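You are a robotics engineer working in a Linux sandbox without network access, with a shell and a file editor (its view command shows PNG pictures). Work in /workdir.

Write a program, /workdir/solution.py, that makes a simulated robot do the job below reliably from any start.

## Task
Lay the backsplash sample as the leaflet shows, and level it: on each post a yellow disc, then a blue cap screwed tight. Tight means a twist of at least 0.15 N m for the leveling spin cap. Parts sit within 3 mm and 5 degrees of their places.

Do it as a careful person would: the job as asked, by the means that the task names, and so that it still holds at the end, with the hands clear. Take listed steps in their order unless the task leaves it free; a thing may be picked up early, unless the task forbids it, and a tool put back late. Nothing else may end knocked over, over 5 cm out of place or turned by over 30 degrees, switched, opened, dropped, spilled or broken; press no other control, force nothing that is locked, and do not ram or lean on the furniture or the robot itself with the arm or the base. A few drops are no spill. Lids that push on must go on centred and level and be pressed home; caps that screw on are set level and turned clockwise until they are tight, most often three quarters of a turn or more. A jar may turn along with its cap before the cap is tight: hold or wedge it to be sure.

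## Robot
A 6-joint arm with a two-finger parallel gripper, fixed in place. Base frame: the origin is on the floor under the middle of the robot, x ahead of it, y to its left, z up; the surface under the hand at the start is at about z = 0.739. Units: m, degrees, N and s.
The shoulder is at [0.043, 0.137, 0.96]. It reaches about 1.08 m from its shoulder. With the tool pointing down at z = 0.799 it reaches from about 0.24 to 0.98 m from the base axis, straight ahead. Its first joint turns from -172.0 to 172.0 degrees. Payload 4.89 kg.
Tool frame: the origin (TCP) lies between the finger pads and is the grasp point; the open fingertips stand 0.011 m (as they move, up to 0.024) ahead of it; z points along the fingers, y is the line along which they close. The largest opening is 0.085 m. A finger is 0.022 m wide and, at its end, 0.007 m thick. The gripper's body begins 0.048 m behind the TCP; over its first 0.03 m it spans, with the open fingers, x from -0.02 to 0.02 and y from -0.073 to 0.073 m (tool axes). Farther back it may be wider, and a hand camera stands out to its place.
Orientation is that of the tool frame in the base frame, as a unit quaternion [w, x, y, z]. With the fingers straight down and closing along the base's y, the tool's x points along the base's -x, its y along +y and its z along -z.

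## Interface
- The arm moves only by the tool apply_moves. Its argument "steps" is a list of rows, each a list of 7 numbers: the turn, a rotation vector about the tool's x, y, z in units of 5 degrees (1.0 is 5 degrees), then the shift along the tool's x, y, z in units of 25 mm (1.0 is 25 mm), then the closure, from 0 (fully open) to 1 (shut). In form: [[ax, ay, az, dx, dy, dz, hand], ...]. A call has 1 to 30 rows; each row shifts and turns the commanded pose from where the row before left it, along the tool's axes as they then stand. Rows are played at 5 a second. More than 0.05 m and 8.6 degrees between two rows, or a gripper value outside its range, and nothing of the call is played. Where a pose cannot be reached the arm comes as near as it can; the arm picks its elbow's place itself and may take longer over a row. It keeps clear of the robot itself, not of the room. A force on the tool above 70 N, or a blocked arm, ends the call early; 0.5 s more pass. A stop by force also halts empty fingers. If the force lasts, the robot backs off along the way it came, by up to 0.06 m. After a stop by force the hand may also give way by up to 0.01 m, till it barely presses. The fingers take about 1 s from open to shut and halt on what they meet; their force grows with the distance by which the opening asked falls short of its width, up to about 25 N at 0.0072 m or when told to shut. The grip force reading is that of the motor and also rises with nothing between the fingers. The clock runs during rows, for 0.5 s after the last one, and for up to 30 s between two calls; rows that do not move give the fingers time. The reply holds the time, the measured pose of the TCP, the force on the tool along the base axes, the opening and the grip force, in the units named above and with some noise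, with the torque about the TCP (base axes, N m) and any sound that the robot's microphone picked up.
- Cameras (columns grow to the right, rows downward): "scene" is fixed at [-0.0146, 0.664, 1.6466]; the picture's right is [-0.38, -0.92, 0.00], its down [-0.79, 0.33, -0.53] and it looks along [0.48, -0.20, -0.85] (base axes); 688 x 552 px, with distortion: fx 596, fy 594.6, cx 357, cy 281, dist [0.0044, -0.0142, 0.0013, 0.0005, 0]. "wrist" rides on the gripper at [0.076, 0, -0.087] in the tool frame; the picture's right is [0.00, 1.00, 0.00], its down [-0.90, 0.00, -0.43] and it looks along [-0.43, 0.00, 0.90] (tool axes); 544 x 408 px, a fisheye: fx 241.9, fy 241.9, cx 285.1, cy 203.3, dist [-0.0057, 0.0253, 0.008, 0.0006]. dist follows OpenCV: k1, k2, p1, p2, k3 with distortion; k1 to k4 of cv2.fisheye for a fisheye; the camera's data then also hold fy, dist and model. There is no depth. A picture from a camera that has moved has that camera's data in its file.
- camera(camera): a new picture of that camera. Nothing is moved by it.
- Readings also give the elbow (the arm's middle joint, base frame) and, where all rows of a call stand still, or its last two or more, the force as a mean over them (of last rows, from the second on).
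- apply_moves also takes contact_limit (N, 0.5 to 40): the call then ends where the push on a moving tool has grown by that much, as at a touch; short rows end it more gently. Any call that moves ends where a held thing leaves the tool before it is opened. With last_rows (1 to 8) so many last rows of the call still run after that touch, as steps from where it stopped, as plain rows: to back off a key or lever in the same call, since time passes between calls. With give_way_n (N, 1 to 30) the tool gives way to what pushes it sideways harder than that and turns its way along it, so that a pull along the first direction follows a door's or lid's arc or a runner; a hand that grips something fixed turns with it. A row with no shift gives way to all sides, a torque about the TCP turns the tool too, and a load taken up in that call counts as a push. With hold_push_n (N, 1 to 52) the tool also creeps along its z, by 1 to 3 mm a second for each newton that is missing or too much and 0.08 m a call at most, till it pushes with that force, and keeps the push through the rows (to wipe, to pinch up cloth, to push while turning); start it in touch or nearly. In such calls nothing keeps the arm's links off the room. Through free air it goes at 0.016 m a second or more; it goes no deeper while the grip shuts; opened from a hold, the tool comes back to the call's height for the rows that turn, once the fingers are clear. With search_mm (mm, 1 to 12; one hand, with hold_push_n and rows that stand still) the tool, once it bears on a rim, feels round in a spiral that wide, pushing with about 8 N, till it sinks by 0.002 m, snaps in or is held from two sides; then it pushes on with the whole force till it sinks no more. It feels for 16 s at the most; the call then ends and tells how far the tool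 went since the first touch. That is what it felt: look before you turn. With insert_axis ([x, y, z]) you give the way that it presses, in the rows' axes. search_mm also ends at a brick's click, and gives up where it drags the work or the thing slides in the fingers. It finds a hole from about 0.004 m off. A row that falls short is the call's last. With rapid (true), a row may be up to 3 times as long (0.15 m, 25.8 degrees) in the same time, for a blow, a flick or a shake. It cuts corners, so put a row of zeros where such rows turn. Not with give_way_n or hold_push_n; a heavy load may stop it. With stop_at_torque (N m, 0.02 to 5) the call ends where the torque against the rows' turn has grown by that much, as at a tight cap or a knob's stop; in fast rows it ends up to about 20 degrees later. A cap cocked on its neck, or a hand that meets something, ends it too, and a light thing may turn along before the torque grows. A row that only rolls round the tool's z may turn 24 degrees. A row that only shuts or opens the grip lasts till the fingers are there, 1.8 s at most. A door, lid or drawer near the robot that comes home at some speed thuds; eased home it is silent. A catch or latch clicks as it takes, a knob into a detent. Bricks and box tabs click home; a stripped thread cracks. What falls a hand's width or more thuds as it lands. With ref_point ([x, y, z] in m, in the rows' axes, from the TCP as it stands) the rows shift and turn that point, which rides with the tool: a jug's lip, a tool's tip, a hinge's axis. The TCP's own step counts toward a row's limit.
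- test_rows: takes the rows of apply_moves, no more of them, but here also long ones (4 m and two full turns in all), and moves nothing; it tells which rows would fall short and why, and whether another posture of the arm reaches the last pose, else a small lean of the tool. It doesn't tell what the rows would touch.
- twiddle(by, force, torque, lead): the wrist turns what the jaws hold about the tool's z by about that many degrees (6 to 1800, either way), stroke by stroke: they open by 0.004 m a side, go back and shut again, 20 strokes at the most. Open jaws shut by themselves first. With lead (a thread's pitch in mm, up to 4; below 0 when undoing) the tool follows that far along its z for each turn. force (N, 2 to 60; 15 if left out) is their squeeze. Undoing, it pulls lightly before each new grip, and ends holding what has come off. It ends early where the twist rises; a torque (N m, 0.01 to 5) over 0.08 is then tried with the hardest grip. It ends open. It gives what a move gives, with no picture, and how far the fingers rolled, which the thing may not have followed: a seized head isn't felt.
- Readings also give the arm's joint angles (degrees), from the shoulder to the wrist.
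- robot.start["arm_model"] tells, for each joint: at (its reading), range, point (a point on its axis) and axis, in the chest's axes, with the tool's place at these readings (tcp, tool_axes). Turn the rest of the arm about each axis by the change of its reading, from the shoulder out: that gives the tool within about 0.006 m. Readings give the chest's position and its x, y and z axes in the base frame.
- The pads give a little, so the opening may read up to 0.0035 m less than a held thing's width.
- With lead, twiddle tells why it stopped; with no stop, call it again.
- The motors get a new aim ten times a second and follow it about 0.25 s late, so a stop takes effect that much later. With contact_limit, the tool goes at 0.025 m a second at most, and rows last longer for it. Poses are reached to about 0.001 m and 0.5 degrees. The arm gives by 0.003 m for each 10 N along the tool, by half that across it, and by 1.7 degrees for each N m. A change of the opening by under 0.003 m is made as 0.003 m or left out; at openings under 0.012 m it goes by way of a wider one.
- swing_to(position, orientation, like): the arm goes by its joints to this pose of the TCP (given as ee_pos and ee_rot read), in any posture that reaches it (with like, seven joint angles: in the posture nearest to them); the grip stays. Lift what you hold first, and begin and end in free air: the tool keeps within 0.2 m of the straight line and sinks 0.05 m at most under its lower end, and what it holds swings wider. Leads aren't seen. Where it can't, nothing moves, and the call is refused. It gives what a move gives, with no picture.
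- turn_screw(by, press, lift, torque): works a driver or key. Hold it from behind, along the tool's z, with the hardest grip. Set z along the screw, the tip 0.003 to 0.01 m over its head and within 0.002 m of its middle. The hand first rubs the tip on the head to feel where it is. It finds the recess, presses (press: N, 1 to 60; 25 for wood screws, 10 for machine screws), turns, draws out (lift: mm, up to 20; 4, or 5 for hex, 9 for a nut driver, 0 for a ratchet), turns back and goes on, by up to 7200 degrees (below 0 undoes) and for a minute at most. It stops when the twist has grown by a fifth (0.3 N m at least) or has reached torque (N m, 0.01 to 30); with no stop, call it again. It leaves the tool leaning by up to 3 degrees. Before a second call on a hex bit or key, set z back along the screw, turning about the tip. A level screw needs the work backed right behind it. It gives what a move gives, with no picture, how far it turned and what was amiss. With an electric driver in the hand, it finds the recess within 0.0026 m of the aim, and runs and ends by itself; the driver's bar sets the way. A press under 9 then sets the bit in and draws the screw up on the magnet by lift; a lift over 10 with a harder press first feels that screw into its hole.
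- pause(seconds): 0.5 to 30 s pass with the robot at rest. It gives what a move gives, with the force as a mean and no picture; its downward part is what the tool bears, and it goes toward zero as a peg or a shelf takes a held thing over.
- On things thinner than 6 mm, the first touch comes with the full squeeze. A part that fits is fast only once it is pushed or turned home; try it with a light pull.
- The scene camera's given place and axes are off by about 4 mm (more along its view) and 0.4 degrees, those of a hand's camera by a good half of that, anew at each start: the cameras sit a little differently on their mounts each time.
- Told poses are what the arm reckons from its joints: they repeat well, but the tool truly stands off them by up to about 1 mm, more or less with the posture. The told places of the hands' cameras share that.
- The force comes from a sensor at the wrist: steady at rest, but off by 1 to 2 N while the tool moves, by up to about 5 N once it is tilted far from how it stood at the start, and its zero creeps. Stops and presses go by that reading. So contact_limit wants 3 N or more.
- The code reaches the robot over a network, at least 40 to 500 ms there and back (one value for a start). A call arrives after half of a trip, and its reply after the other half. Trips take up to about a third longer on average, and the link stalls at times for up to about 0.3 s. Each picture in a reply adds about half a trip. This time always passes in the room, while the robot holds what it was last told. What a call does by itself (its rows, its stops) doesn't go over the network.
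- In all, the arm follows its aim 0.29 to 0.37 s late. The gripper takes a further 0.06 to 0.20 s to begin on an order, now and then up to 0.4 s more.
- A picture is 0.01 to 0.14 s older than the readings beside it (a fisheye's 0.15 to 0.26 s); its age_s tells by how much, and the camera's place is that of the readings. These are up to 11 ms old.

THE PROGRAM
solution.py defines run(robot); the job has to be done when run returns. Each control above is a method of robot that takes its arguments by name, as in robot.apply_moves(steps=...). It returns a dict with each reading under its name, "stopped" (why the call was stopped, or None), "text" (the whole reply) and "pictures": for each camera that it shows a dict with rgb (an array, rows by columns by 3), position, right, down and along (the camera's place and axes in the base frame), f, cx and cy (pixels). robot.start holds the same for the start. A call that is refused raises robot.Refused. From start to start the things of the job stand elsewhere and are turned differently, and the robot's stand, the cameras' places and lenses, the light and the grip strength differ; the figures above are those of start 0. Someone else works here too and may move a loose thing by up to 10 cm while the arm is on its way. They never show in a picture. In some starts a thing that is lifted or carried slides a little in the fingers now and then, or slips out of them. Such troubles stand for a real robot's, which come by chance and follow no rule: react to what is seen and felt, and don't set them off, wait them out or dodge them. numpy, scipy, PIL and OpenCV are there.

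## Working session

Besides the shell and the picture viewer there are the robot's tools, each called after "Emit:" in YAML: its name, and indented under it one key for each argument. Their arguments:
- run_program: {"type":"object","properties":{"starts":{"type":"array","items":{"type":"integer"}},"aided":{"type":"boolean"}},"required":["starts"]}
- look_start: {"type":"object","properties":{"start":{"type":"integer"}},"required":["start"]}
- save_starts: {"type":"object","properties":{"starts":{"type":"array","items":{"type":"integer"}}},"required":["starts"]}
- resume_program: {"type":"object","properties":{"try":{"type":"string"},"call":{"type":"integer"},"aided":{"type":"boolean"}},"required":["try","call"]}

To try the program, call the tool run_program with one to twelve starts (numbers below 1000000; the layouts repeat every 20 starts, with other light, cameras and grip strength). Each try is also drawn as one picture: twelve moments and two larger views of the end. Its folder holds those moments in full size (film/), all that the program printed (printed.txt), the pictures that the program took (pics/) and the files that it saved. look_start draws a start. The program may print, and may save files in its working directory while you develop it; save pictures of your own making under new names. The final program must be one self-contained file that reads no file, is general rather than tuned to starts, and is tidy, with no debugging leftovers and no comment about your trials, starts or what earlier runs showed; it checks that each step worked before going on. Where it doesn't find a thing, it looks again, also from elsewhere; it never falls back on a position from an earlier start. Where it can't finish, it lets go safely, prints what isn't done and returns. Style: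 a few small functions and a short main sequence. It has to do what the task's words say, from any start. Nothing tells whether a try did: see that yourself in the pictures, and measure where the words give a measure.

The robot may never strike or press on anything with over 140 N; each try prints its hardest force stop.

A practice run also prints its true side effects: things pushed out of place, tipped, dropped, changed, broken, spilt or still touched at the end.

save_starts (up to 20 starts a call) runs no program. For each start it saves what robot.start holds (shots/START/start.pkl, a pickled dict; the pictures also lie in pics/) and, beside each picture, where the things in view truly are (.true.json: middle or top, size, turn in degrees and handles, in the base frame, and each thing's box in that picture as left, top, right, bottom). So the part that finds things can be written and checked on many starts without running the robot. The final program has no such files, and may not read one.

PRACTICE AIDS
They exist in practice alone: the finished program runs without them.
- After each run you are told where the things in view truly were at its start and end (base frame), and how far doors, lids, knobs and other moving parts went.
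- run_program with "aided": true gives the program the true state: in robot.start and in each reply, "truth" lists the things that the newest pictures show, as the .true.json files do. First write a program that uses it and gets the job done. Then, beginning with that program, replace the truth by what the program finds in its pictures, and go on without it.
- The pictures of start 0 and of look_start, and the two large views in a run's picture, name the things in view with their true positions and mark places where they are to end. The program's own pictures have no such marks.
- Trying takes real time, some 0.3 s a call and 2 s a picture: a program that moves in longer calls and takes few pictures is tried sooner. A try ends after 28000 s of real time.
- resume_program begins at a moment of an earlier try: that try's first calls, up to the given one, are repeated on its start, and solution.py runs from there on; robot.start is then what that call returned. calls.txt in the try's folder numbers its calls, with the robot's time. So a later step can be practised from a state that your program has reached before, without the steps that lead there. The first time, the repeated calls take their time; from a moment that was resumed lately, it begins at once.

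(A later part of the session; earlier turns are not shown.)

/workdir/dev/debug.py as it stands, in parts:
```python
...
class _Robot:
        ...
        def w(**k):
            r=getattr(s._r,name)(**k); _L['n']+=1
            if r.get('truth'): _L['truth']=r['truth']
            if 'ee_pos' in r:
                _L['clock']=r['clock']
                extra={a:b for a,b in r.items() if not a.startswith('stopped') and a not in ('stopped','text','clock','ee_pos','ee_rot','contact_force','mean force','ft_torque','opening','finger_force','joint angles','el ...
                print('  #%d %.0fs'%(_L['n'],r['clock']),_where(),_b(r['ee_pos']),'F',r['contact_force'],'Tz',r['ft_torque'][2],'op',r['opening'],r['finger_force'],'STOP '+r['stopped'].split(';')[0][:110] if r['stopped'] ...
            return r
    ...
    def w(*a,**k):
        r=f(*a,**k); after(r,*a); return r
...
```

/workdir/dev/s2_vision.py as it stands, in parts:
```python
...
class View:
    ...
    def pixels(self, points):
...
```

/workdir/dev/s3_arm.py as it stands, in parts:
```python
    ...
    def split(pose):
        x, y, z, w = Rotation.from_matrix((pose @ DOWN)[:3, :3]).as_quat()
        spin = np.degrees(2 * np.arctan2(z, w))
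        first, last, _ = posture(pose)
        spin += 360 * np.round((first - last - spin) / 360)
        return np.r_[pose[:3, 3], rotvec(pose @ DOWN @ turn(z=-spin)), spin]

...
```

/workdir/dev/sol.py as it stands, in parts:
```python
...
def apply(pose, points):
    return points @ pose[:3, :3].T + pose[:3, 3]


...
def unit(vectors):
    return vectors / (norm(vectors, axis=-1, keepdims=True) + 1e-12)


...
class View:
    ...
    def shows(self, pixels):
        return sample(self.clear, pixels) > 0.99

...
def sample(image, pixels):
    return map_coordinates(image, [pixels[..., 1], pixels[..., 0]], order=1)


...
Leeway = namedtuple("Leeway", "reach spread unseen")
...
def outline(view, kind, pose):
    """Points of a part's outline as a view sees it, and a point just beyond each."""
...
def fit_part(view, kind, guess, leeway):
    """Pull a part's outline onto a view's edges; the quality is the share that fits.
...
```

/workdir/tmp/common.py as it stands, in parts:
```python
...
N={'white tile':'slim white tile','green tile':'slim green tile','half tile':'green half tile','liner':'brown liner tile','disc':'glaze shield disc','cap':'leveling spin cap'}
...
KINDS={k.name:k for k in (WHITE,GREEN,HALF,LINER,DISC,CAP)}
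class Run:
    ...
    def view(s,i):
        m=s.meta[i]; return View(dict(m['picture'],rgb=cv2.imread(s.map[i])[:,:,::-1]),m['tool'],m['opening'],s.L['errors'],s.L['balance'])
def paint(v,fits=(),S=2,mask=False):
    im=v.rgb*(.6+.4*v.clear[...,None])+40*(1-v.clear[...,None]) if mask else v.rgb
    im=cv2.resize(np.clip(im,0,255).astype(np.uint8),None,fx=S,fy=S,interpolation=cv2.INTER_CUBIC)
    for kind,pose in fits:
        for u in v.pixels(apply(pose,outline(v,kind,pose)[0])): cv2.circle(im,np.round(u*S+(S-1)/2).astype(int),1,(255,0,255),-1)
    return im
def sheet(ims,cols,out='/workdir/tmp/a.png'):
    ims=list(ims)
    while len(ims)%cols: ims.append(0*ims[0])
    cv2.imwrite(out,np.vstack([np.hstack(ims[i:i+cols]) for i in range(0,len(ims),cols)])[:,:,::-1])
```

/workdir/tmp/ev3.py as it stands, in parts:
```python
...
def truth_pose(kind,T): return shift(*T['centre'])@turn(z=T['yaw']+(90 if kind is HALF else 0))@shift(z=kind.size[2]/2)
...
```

```bash
cd /workdir && sed -n '/=== PART 13/,$p' runs/013_start11/printed.txt | grep -v "rise/move\|pick/move\|settle\|tighten\|thread\|approach/move\|look_at/move\|pick/feel" | awk '/fit loose/{n++; if(n>1) next} !/fit loose/{n=0} {print}' | cut -c1-130 | head -70
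```

```text
=== PART 13 cap [-114.8  -38.    36. ] call 297
    GRASP rel 0 lean 0 [16.54 31.54  0.8 ]
  view 71 fit/bring/approach
    fit loose q=0.99 cap at [369.9 151.4  -3.5] tilt 0.0 ERR [ 2.3  0.7 -3. ] truetilt 0
    GRASP rel 0 lean 0 [16.26 31.26  0.79]
  view 72 fit/bring/approach
    fit loose q=0.97 cap at [369.9 151.3  -4.1] tilt 0.0 ERR [ 2.3  0.6 -3.6] truetilt 0
    GRASP rel 0 lean 0 [16.26 31.26  0.79]
  #307 491s bring/pick/grip [370.5 151.4  18.1] F [-0.1, 0.5, 0.7] Tz 0.01 op 0.0269 45.2  
  view 73 bring/pick/look_in_hand
    fit look_in_hand q=0.86 cap at [369.6 151.1  59.6] tilt 0.2 ERR [ 2.   0.4 -3.9] truetilt 0
    HELD [ 0.15  0.13 11.02] zaxis [ 0.38 -0.01] yaw 0.00
    fit look_in_hand q=0.61 cap at [-115.   -37.7   60.3] tilt 0.3 ERR [ 0.6  2.  -3.2] truetilt 0
    fit look_in_hand q=0.84 cap at [-114.9  -37.7   60.4] tilt 2.7 ERR [ 0.7  2.  -3.1] truetilt 0
    HELD [-0.4   0.17 10.98] zaxis [-2.61 -0.01] yaw 0.00
  view 75 fit
=== DONE cap at [-114.8  -38.    25. ] tilt 0.0 ERR [ 0.6  0.3 -0.5] truetilt 0
=== PART 14 cap [-38.3  15.   36. ] call 350
    GRASP rel 44 lean 16 [ 17.53 -20.32   0.8 ]
  view 76 fit/bring/approach
    fit loose q=0.53 cap at [391.5 223.3  -7.8] tilt 29.6
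Trying again: a cap is not where it was seen
  view 77 approach/search/look_at
    fit loose q=0.89 cap at [392.5 225.7 -14.7] tilt 30.2
    GRASP rel 48 lean 18 [ 14.55 -32.85   0.8 ]
  view 78 fit/bring/approach
    fit loose q=0.93 cap at [391.  223.5  -7.2] tilt 28.9
    GRASP rel 44 lean 15 [ 16.03 -29.56   0.8 ]
  view 79 fit/bring/approach
Trying again: a cap is not where it was seen
  view 80 approach/search/look_at
    fit loose q=0.94 cap at [392.7 226.1 -15.4] tilt 30.7
    GRASP rel 44 lean 21 [21.03 -5.23  0.8 ]
  view 81 fit/bring/approach
    fit loose q=0.76 cap at [392.1 222.6  -7.3] tilt 31.0
    GRASP rel 48 lean 17 [ 15.2 -31.8   0.8]
  view 82 fit/bring/approach
    fit loose q=0.96 cap at [390.9 222.9  -6.7] tilt 30.6
    GRASP rel 48 lean 17 [ 15.3  -32.06   0.79]
  #373 651s bring/pick/grip [390.6 218.9  14.3] F [0.0, 0.3, 1.5] Tz 0.02 op 0.0347 43.0  
  view 83 bring/pick/look_in_hand
    fit look_in_hand q=0.92 cap at [391.  223.6  61.5] tilt 30.6
    HELD [-6.58 -0.1  14.01] zaxis [-48.11   0.05] yaw 0.17
Trying again: a cap needs a straighter grip
  #376 658s empty_hand/set_aside/move [  59.3 -231.    81.5] F [-0.1, 0.3, -1.0] Tz -0.02 op 0.0347 42.2  
  #377 659s empty_hand/set_aside/move [  59.7 -230.3   36.6] F [0.1, 0.3, -1.4] Tz 0.01 op 0.0347 43.1  
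  #378 662s empty_hand/set_aside/feel [  60.  -230.    11.4] F [-0.5, 0.2, -0.7] Tz -0.03 op 0.0269 16.1 STOP stopped in row 15: t
  #379 664s set_aside/release/grip [  59.7 -230.1   13.1] F [-0.5, 0.2, -1.1] Tz -0.03 op 0.0472 0.1  
  #380 666s empty_hand/set_aside/move [  59.4 -242.8   40.1] F [-0.5, 0.9, -1.3] Tz -0.05 op 0.0472 0.1  
  view 84 approach/search/look_at
    fit loose q=0.97 cap at [  60.1 -222.1  -23.8] tilt 0.0
    GRASP rel 0 lean 0 [22.99 22.99  0.32]
  view 85 fit/bring/approach
    fit loose q=0.95 cap at [  61.5 -223.1  -17.1] tilt 0.0
    GRASP rel 0 lean 0 [22.75 22.75  0.33]
  #390 681s bring/pick/grip [  61.7 -222.5    5.1] F [-0.1, -0.2, 1.2] Tz 0.0 op 0.0269 45.2  
  view 86 bring/pick/look_in_hand
    fit look_in_hand q=0.89 cap at [  61.4 -223.1   59.9] tilt 0.1
    HELD [ 0.17  0.17 10.98] zaxis [-0.19 -0.01] yaw 0.00
    fit look_in_hand q=0.80 cap at [-39.4  14.9  61.2] tilt 0.1
    fit look_in_hand q=0.86 cap at [-39.4  14.   62.6] tilt 1.2
    HELD [ 0.31  0.08 10.72] zaxis [-0.25  0.01] yaw 0.00
  view 88 fit
=== DONE cap at [-38.3  15.   25. ] tilt 0.0
=== PART 15 cap [ 38.3 -38.   36. ] call 433
  view 89 approach/search/look_at
  view 90 approach/search/look_at
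  view 91 approach/search/look_at
  view 92 approach/search/look_at
    fit loose q=0.59 cap at [-11.8  16.8  -1.4] tilt 18.2
```

```bash
cd /workdir && sed -n '/=== PART 14/,/=== PART 15/p' runs/013_start1/printed.txt | grep "tighten\|screw\|thread" | cut -c1-110 | head -20; grep -n "^39[01]\b" runs/013_start1/calls.txt | cut -c1-400; python3 tmp/ev3.py 8 10 12.4 12.9 13.1 13.11 13.7 13.19 13.5 -v | grep -v " far "
```

```text
  #365 641s bring/thread/move [-38.2  11.4  82.2] F [0.2, -0.6, 0.1] Tz 0.01 op 0.0265 41.1  
  view 73 bring/thread/look_in_hand
  #367 642s thread/settle/move [-39.   13.5  72.7] F [0.4, -0.9, 0.7] Tz 0.02 op 0.0265 40.7  
  #368 645s bring/thread/feel [-38.2  13.3  56.2] F [0.5, -0.9, 1.1] Tz 0.01 op 0.026 40.7 STOP stopped in row
  #369 647s thread/release/grip [-38.2  13.3  56.2] F [0.1, -1.1, 0.5] Tz 0.01 op 0.0361 0.1  
  #370 652s tighten/settle/move [-38.9  15.   58.3] F [0.2, -1.2, 0.3] Tz 0.01 op 0.0361 0.0  
  #371 653s tighten/settle/move [-38.9  15.   58.3] F [0.2, -1.4, 0.3] Tz 0.0 op 0.0361 0.2  
  #372 654s tighten/settle/move [-38.   15.3  57.2] F [0.0, -1.2, 0.2] Tz 0.01 op 0.0361 0.1  
  #373 656s fit/tighten/grip [-37.7  15.1  57.3] F [0.1, -3.4, 0.6] Tz 0.03 op 0.0265 40.7  
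  #374 660s fit/tighten/screw [-38.5  15.5  54.6] F [1.5, 1.6, 0.6] Tz 0.04 op 0.0265 40.8  
  #375 662s tighten/release/grip [-38.5  15.5  54.6] F [-0.2, -1.0, 0.6] Tz 0.0 op 0.0373 0.0  
  #376 669s tighten/settle/move [-38.3  15.2  54.8] F [-0.1, -1.0, 0.4] Tz 0.01 op 0.0373 0.1  
  #377 673s tighten/settle/move [-38.5  15.3  54.9] F [0.3, -0.9, 0.3] Tz 0.01 op 0.0373 0.1  
  #378 675s fit/tighten/grip [-38.   14.8  54.8] F [0.8, -3.4, 0.5] Tz 0.04 op 0.0265 40.9  
  #379 679s fit/tighten/screw [-38.3  15.2  52.3] F [-0.5, -1.8, 2.8] Tz 0.02 op 0.0265 41.1  
  #380 681s tighten/release/grip [-38.4  15.   51.1] F [-0.1, -1.1, 0.7] Tz 0.01 op 0.0373 0.0  
  #381 688s tighten/settle/move [-38.5  15.   51.5] F [-0.2, -0.6, 0.7] Tz 0.01 op 0.0373 0.0  
  #382 691s tighten/settle/move [-38.6  15.3  51.6] F [0.7, -1.4, 0.5] Tz 0.0 op 0.0373 0.1  
  #383 693s fit/tighten/grip [-38.2  15.1  51.7] F [0.4, -1.5, 0.2] Tz 0.03 op 0.0265 40.8  
  #384 698s fit/tighten/screw [-38.4  15.1  49. ] F [-0.6, -1.5, 2.9] Tz 0.03 op 0.0265 40.7  
390:390 725.3 s apply_moves
391:391 727.1 s apply_moves
   disc hand 10:12 [ 0.59  0.42 -0.63 -0.93  0.71]
   disc hand 10:16 [ 0.63  1.18  0.12 -1.47  0.23]
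   disc hand 10:20 [ 0.7  -0.21  0.23 -0.61  0.16]
   half tile hand 12.4:15 [ 0.69  0.35 -0.87 -0.71  0.31]
   disc hand 12.9:19 [ 0.62 -0.5   0.37  0.71  0.2 ]
   green tile hand 13.1:23 [ 0.   -0.23  0.24  0.98  0.16]
   disc hand 13.1:55 [ 0.19 -1.13 -0.28  1.72  1.03]
   disc hand 13.1:56 [ 0.59  2.79 -0.52 -2.62  9.8 ]
   disc hand 13.1:59 [ 0.69  0.76  0.16 -1.13  0.08]
   disc hand 13.1:64 [ 0.64  2.24 -0.8  -2.37  7.77]
   cap hand 13.1:67 [ 0.83  2.55 -0.34 -2.7   0.49]
   cap hover 13.1:71 [ 0.94  2.13  0.08 -2.47  0.  ]
   green tile hand 13.11:24 [ 0.59  0.95  0.9  -0.82  0.39]
   liner hand 13.11:41 [ 0.57  0.53  0.03 -1.42  0.43]
   liner hand 13.11:42 [ 0.8   2.13  0.58 -1.37  0.59]
   liner hand 13.11:45 [0.45 1.53 0.64 3.25 3.86]
   disc hand 13.11:49 [ 0.65  0.94 -0.75 -0.75  0.4 ]
   disc hand 13.11:53 [ 0.7   1.   -0.26 -1.38  0.29]
   disc hand 13.11:54 [ 0.54  2.2  -1.26 -3.53  7.68]
   disc hand 13.11:57 [ 0.62  2.32 -0.72 -4.04  4.75]
   disc hand 13.11:69 [ 0.45  2.69 -1.04 -4.9   3.3 ]
   cap hover 13.11:71 [ 0.99  2.4  -0.31 -3.01  0.  ]
   cap hover 13.11:72 [ 0.97  2.33 -0.42 -3.65  0.  ]
   cap hand 13.11:73 [ 0.86  2.09 -0.45 -3.9   0.17]
   cap hand 13.11:74 [ 0.61  2.01 -0.61 -3.16  2.67]
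   cap hover 13.11:94 [ 0.97  2.12 -0.62 -4.01  0.  ]
   cap hover 13.11:95 [ 0.97  2.3  -0.7  -4.35  0.  ]
   cap hand 13.11:96 [ 0.89  2.85  0.15 -4.28  0.08]
   cap hand 13.11:97 [ 0.65  1.83 -0.96 -3.38  3.22]
   white tile hand 13.7:17 [ 0.7   0.06 -0.17 -0.27  0.14]
   green tile hand 13.7:25 [ 0.65  0.23 -0.78 -0.74  0.18]
   green tile hand 13.19:23 [ 0.56 -0.06 -0.77  0.19  0.21]
cap         hand    20 mean [ 0.86  1.09 -0.18 -1.44  0.56] sd [0.09 0.87 0.43 1.48 0.92] minq 0.61 max [2.85 0.96 4.28 3.22]
cap         hover   12 mean [ 0.96  1.58 -0.16 -2.32  0.  ] sd [0.01 0.77 0.43 1.25 0.  ] minq 0.94 max [2.4  0.75 4.35 0.01]
disc        hand    27 mean [ 0.73  0.75 -0.34 -1.09  1.62] sd [0.18 1.09 0.47 1.51 2.67] minq 0.19 max [2.79 1.26 4.9  9.8 ]
disc        hover   17 mean [ 0.93  0.35 -0.25  0.05  0.1 ] sd [0.04 0.65 0.29 0.95 0.4 ] minq 0.82 max [1.76 0.69 1.93 1.7 ]
green tile  hand    11 mean [ 0.72  0.13 -0.06 -0.13  0.24] sd [0.26 0.39 0.59 0.54 0.14] minq 0.00 max [0.95 0.9  0.98 0.58]
green tile  hover    6 mean [ 0.95  0.48 -0.05 -0.2   0.  ] sd [0.04 0.68 0.45 0.64 0.  ] minq 0.88 max [1.29 0.79 0.88 0.01]
half tile   hand    23 mean [ 0.84  0.27 -0.11 -0.48  0.24] sd [0.1  0.63 0.46 0.48 0.11] minq 0.69 max [1.34 0.87 1.17 0.61]
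half tile   hover   12 mean [ 0.96  0.09 -0.34  0.29  0.01] sd [0.02 0.65 0.49 0.63 0.  ] minq 0.90 max [1.25 1.19 1.29 0.01]
liner       hand    12 mean [0.82 0.44 0.13 0.16 0.58] sd [0.15 0.71 0.33 1.14 1.  ] minq 0.45 max [2.13 0.64 3.25 3.86]
liner       hover    8 mean [ 0.93  0.42  0.2  -0.05  0.  ] sd [0.05 0.8  0.39 0.5  0.  ] minq 0.82 max [1.6  0.84 1.03 0.01]
white tile  hand    38 mean [ 0.94  0.1  -0.01  0.32  0.24] sd [0.07 0.49 0.46 0.55 0.18] minq 0.70 max [1.28 1.25 1.52 1.09]
white tile  hover   21 mean [ 0.99 -0.04 -0.15  0.59  0.  ] sd [0.   0.33 0.48 0.49 0.  ] minq 0.98 max [0.8  1.29 1.55 0.01]
```

```bash
cd /workdir && cat > tmp/z2.py <<'E'
from common import *
# z2.py half scale cols run:view... : crop round the first fit, rgb | tint with last fit
H,S,cols=int(sys.argv[1]),float(sys.argv[2]),int(sys.argv[3]); ims=[]; R={}
for a in sys.argv[4:]:
    n,ii=a.split(':'); r=Run(n)
    for i in map(int,ii.split(',')):
        v=r.view(i); m=r.meta[i]; f=m['fits'][-1 if 'hand' in m['where'] else 0]; kind=KINDS[f[0]]; c=np.clip(v.pixels(f[3][:3,3]).astype(int),H,[544-H,408-H])
        a1=paint(v,[],S); t=v.rgb@np.float32(kind.tint); w=t[c[1]-H:c[1]+H,c[0]-H:c[0]+H]; v.rgb=np.dstack([(t-w.min())/np.ptp(w)*255]*3); a2=paint(v,[(kind,f[3])],S)
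        for im in (a1,a2):
            im=im[int((c[1]-H)*S):,int((c[0]-H)*S):][:int(2*H*S),:int(2*H*S)].copy(); cv2.putText(im,'%s:%d %.2f'%(n,i,f[2]),(3,12),0,.4,(255,255,0),1); ims.append(im)
sheet(ims,cols*2)
E
python3 tmp/z2.py 52 2.5 3 13.1:55,56,67 13.11:54,69,74,71,76,79; cp tmp/a.png tmp/b.png; python3 tmp/z2.py 150 1 3 13.1:23,24 13.19:23 13.11:24,41,45
```

```text
(no output)
```

View /workdir/tmp/b.png

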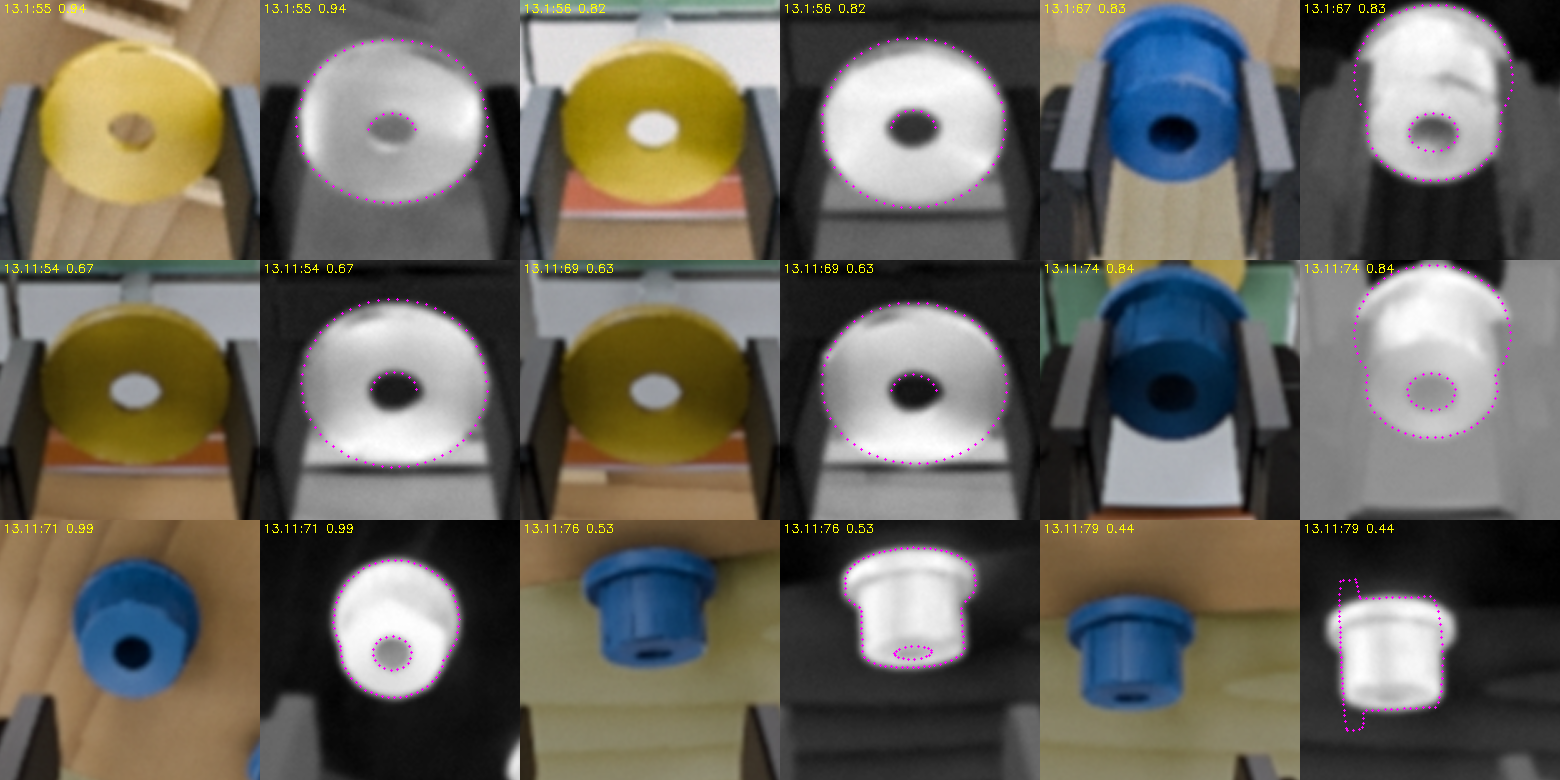

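View /workdir/tmp/a.png

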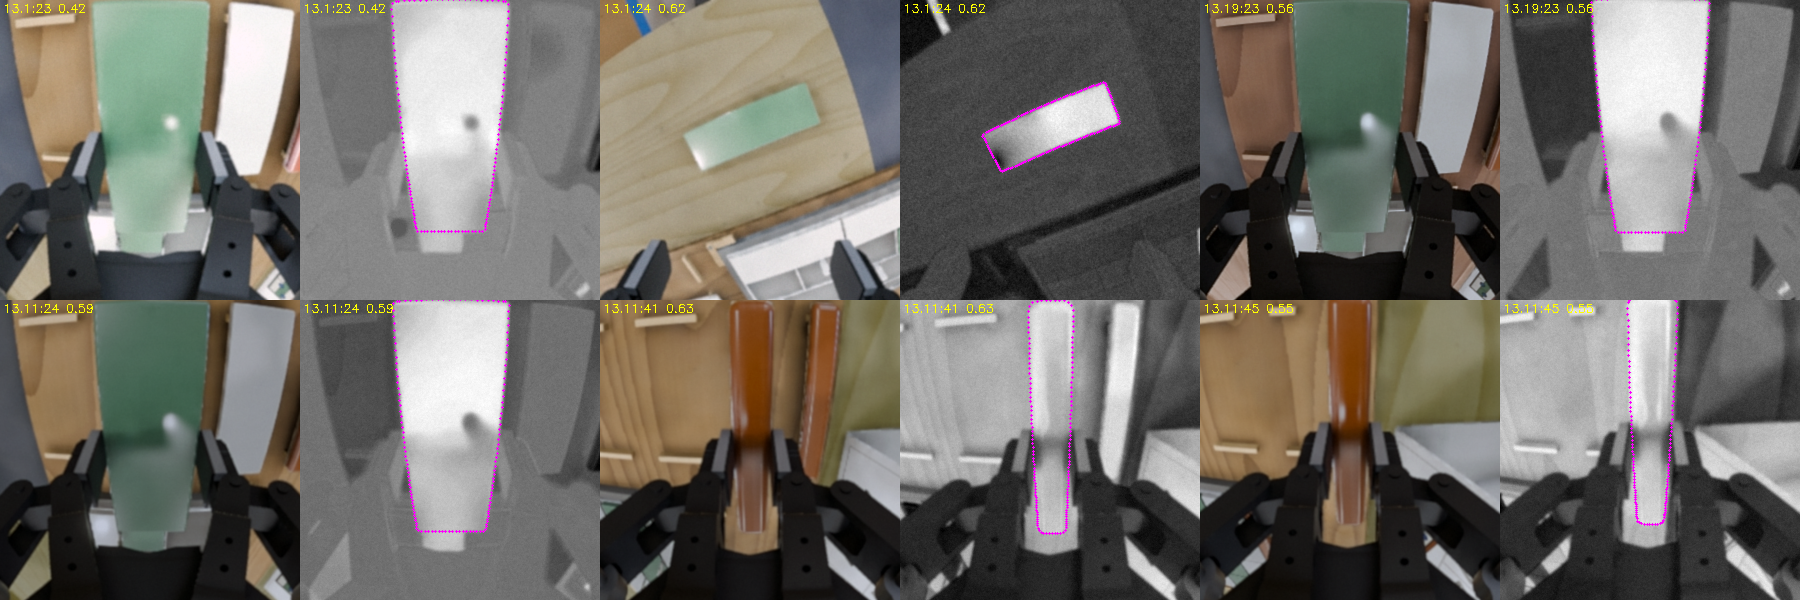

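```bash
cd /workdir && cat > tmp/ev4.py <<'E'
from common import *
import sol
from collections import defaultdict
from ev3 import truth_pose
# edge offsets (px) by edge detector, with depth pinned to truth
S=defaultdict(lambda:defaultdict(list)); PIN=Leeway(4,(5,5,.01,.01,.01,5),0)
def det(v,px,n,tint,gamma):
    offs=np.arange(-6,6.1,.25); P=px[:,None]+offs[:,None]*n[:,None]
    pr=np.stack([sample(v.rgb[...,i],P) for i in range(3)],-1); pr=(np.maximum(pr,0)/128)**gamma*128/gamma
    if tint is None: t=unit(pr[:,12:19].mean(1)-pr[:,30:37].mean(1))
    else: t=np.tile(tint,(len(px),1))
    r=-gaussian_filter1d(np.einsum('npc,nc->np',pr,t),3.5,axis=1,order=1)*4
    b=(r*np.exp(-.5*(offs/3)**2))[:,12:-12].argmax(1)+12; rows=np.arange(len(b))
    for _ in range(2): b+=np.argmax([r[rows,b+i] for i in(-1,0,1)],axis=0)-1
    return offs[b],r[rows,b]
for n in sys.argv[1:]:
    r=Run(n)
    for i,m in enumerate(r.meta):
        w=m['where'].split('/')[-1]
        if w not in('look_in_hand','approach') or not m['fits'] or m['kind'] not in('disc','cap'): continue
        kind=KINDS[m['kind']]; T=[t for t in m['truth'] if t['name']==N[kind.name] and norm((t['centre']-m['tool'][:3,3])[:2])<.02 and t['tilt']<2]
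        if not T: continue
        v=r.view(i); f=fit_part(v,kind,truth_pose(kind,T[0]),PIN); pts,out=outline(v,kind,f.pose); px=v.pixels(apply(f.pose,pts)); d=(v.pixels(apply(f.pose,pts+1e-4*out))-px)*10; nn=unit(d); rr=norm(pts[:,:2],axis=1)
        for nm,t,g in (('tint',kind.tint,1),('tintlin',kind.tint,2.2),('adapt',None,1),('adaptlin',None,2.2)):
            off,st=det(v,px,nn,t,g); ok=v.shows(px)&(st>1.5); mm=off/norm(d,axis=1)
            for gname,mk in {'hole':rr<.008,'body':(rr>.008)&(rr<.015),'rim':rr>.015}.items():
                if (mk&ok).sum()>3: S[kind.name,gname,w][nm].append((np.mean(np.clip(mm[mk&ok],-2,2)),np.std(off[mk&ok])))
for k in sorted(S): print('%-30s'%' '.join(k),' | '.join('%s %5.2f±%.2f (%.2f)'%(nm,np.mean(a,0)[0],np.std(a,0)[0],np.mean(a,0)[1]) for nm,a in S[k].items()))
E
python3 tmp/ev4.py 10 12.4 12.9 13.1 13.11
cat > tmp/sl.py <<'E'
from common import *
for n in sys.argv[1:]:
    r=Run(n); last=None
    for i,m in enumerate(r.meta):
        if m['where'].endswith('look_in_hand') and m['truth']:
            T=[t for t in m['truth'] if t['name']==N[m['kind']] and norm((t['centre']-m['tool'][:3,3]))<.06]
            if not T: continue
            p=apply(inv(m['tool']),np.array(T[0]['centre']))*1000
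            if 'pick' not in m['where'] and last is not None and (norm(p-last)>1.8 or T[0]['tilt']>1) or 'pick' in m['where'] and abs(p[0])>3: print(n,i,m['kind'],m['where'],last,p,T[0]['tilt'])
            last=p
E
python3 tmp/sl.py 8 10 12.4 12.9 13.1 13.11 13.4 13.5 13.7 13.19
```

```text
cap body approach              tint -0.08±0.12 (0.24) | tintlin -0.11±0.12 (0.27) | adapt -0.10±0.15 (0.27) | adaptlin -0.13±0.13 (0.31)
cap body look_in_hand          tint -0.28±0.20 (0.26) | tintlin  0.39±0.39 (0.20) | adapt -0.15±0.16 (0.17) | adaptlin  0.07±0.15 (0.17)
cap hole approach              tint  0.39±0.21 (0.22) | tintlin -0.26±0.10 (0.19) | adapt  0.15±0.12 (0.20) | adaptlin -0.29±0.07 (0.18)
cap hole look_in_hand          tint  0.07±0.17 (0.55) | tintlin -0.31±0.10 (0.41) | adapt -0.01±0.13 (0.47) | adaptlin -0.31±0.09 (0.42)
cap rim approach               tint -0.01±0.13 (0.31) | tintlin -0.09±0.12 (0.55) | adapt -0.09±0.09 (0.37) | adaptlin -0.11±0.15 (0.59)
cap rim look_in_hand           tint -0.19±0.17 (0.29) | tintlin -0.20±0.17 (0.26) | adapt -0.26±0.21 (0.37) | adaptlin -0.26±0.15 (0.33)
disc hole approach             tint  0.57±0.29 (0.25) | tintlin -0.23±0.13 (0.19) | adapt  0.19±0.16 (0.20) | adaptlin -0.29±0.09 (0.17)
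disc hole look_in_hand         tint -0.28±0.34 (0.25) | tintlin  0.13±0.24 (0.28) | adapt -0.20±0.22 (0.26) | adaptlin -0.05±0.17 (0.31)
disc rim approach              tint  0.20±0.14 (0.36) | tintlin -0.17±0.09 (0.43) | adapt  0.01±0.12 (0.49) | adaptlin -0.18±0.10 (0.52)
disc rim look_in_hand          tint -0.04±0.14 (0.65) | tintlin  0.16±0.13 (0.82) | adapt -0.05±0.10 (0.57) | adaptlin  0.01±0.11 (0.59)
8 23 half tile fit/lay_tile/look_in_hand [ 1.04 -0.84 14.1 ] [ 0.79 -0.38 14.03] 5
10 29 cap fit/thread/look_in_hand [ 0.66 -0.17 15.  ] [ 0.46 -0.46 21.8 ] 0
13.1 73 cap bring/thread/look_in_hand [ 0.24  0.21 18.3 ] [ 0.93  0.03 18.38] 2
13.1 81 cap bring/pick/look_in_hand [ 2.84  0.4  21.61] [ 3.31  0.3  21.91] 29
13.1 84 cap bring/pick/look_in_hand [ 3.31  0.3  21.91] [ 3.74 -0.25 21.06] 29
13.1 94 cap bring/pick/look_in_hand [ 1.74  0.18 22.95] [ 3.55  0.39 21.69] 29
13.1 100 cap bring/pick/look_in_hand [ 2.53 -0.63 22.18] [ 3.28 -0.02 18.89] 28
13.1 106 cap bring/pick/look_in_hand [ 1.51 -0.48 22.7 ] [ 3.4  -0.   20.98] 27
13.1 109 cap bring/pick/look_in_hand [ 3.4  -0.   20.98] [ 3.58 -0.05 21.33] 28
13.11 46 liner bring/lay_tile/look_in_hand [ 1.19  0.14 22.2 ] [ 1.16 -0.57 22.47] 4
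13.11 58 disc bring/thread/look_in_hand [ 0.81  0.97 15.11] [ 0.15  1.41 15.37] 5
```

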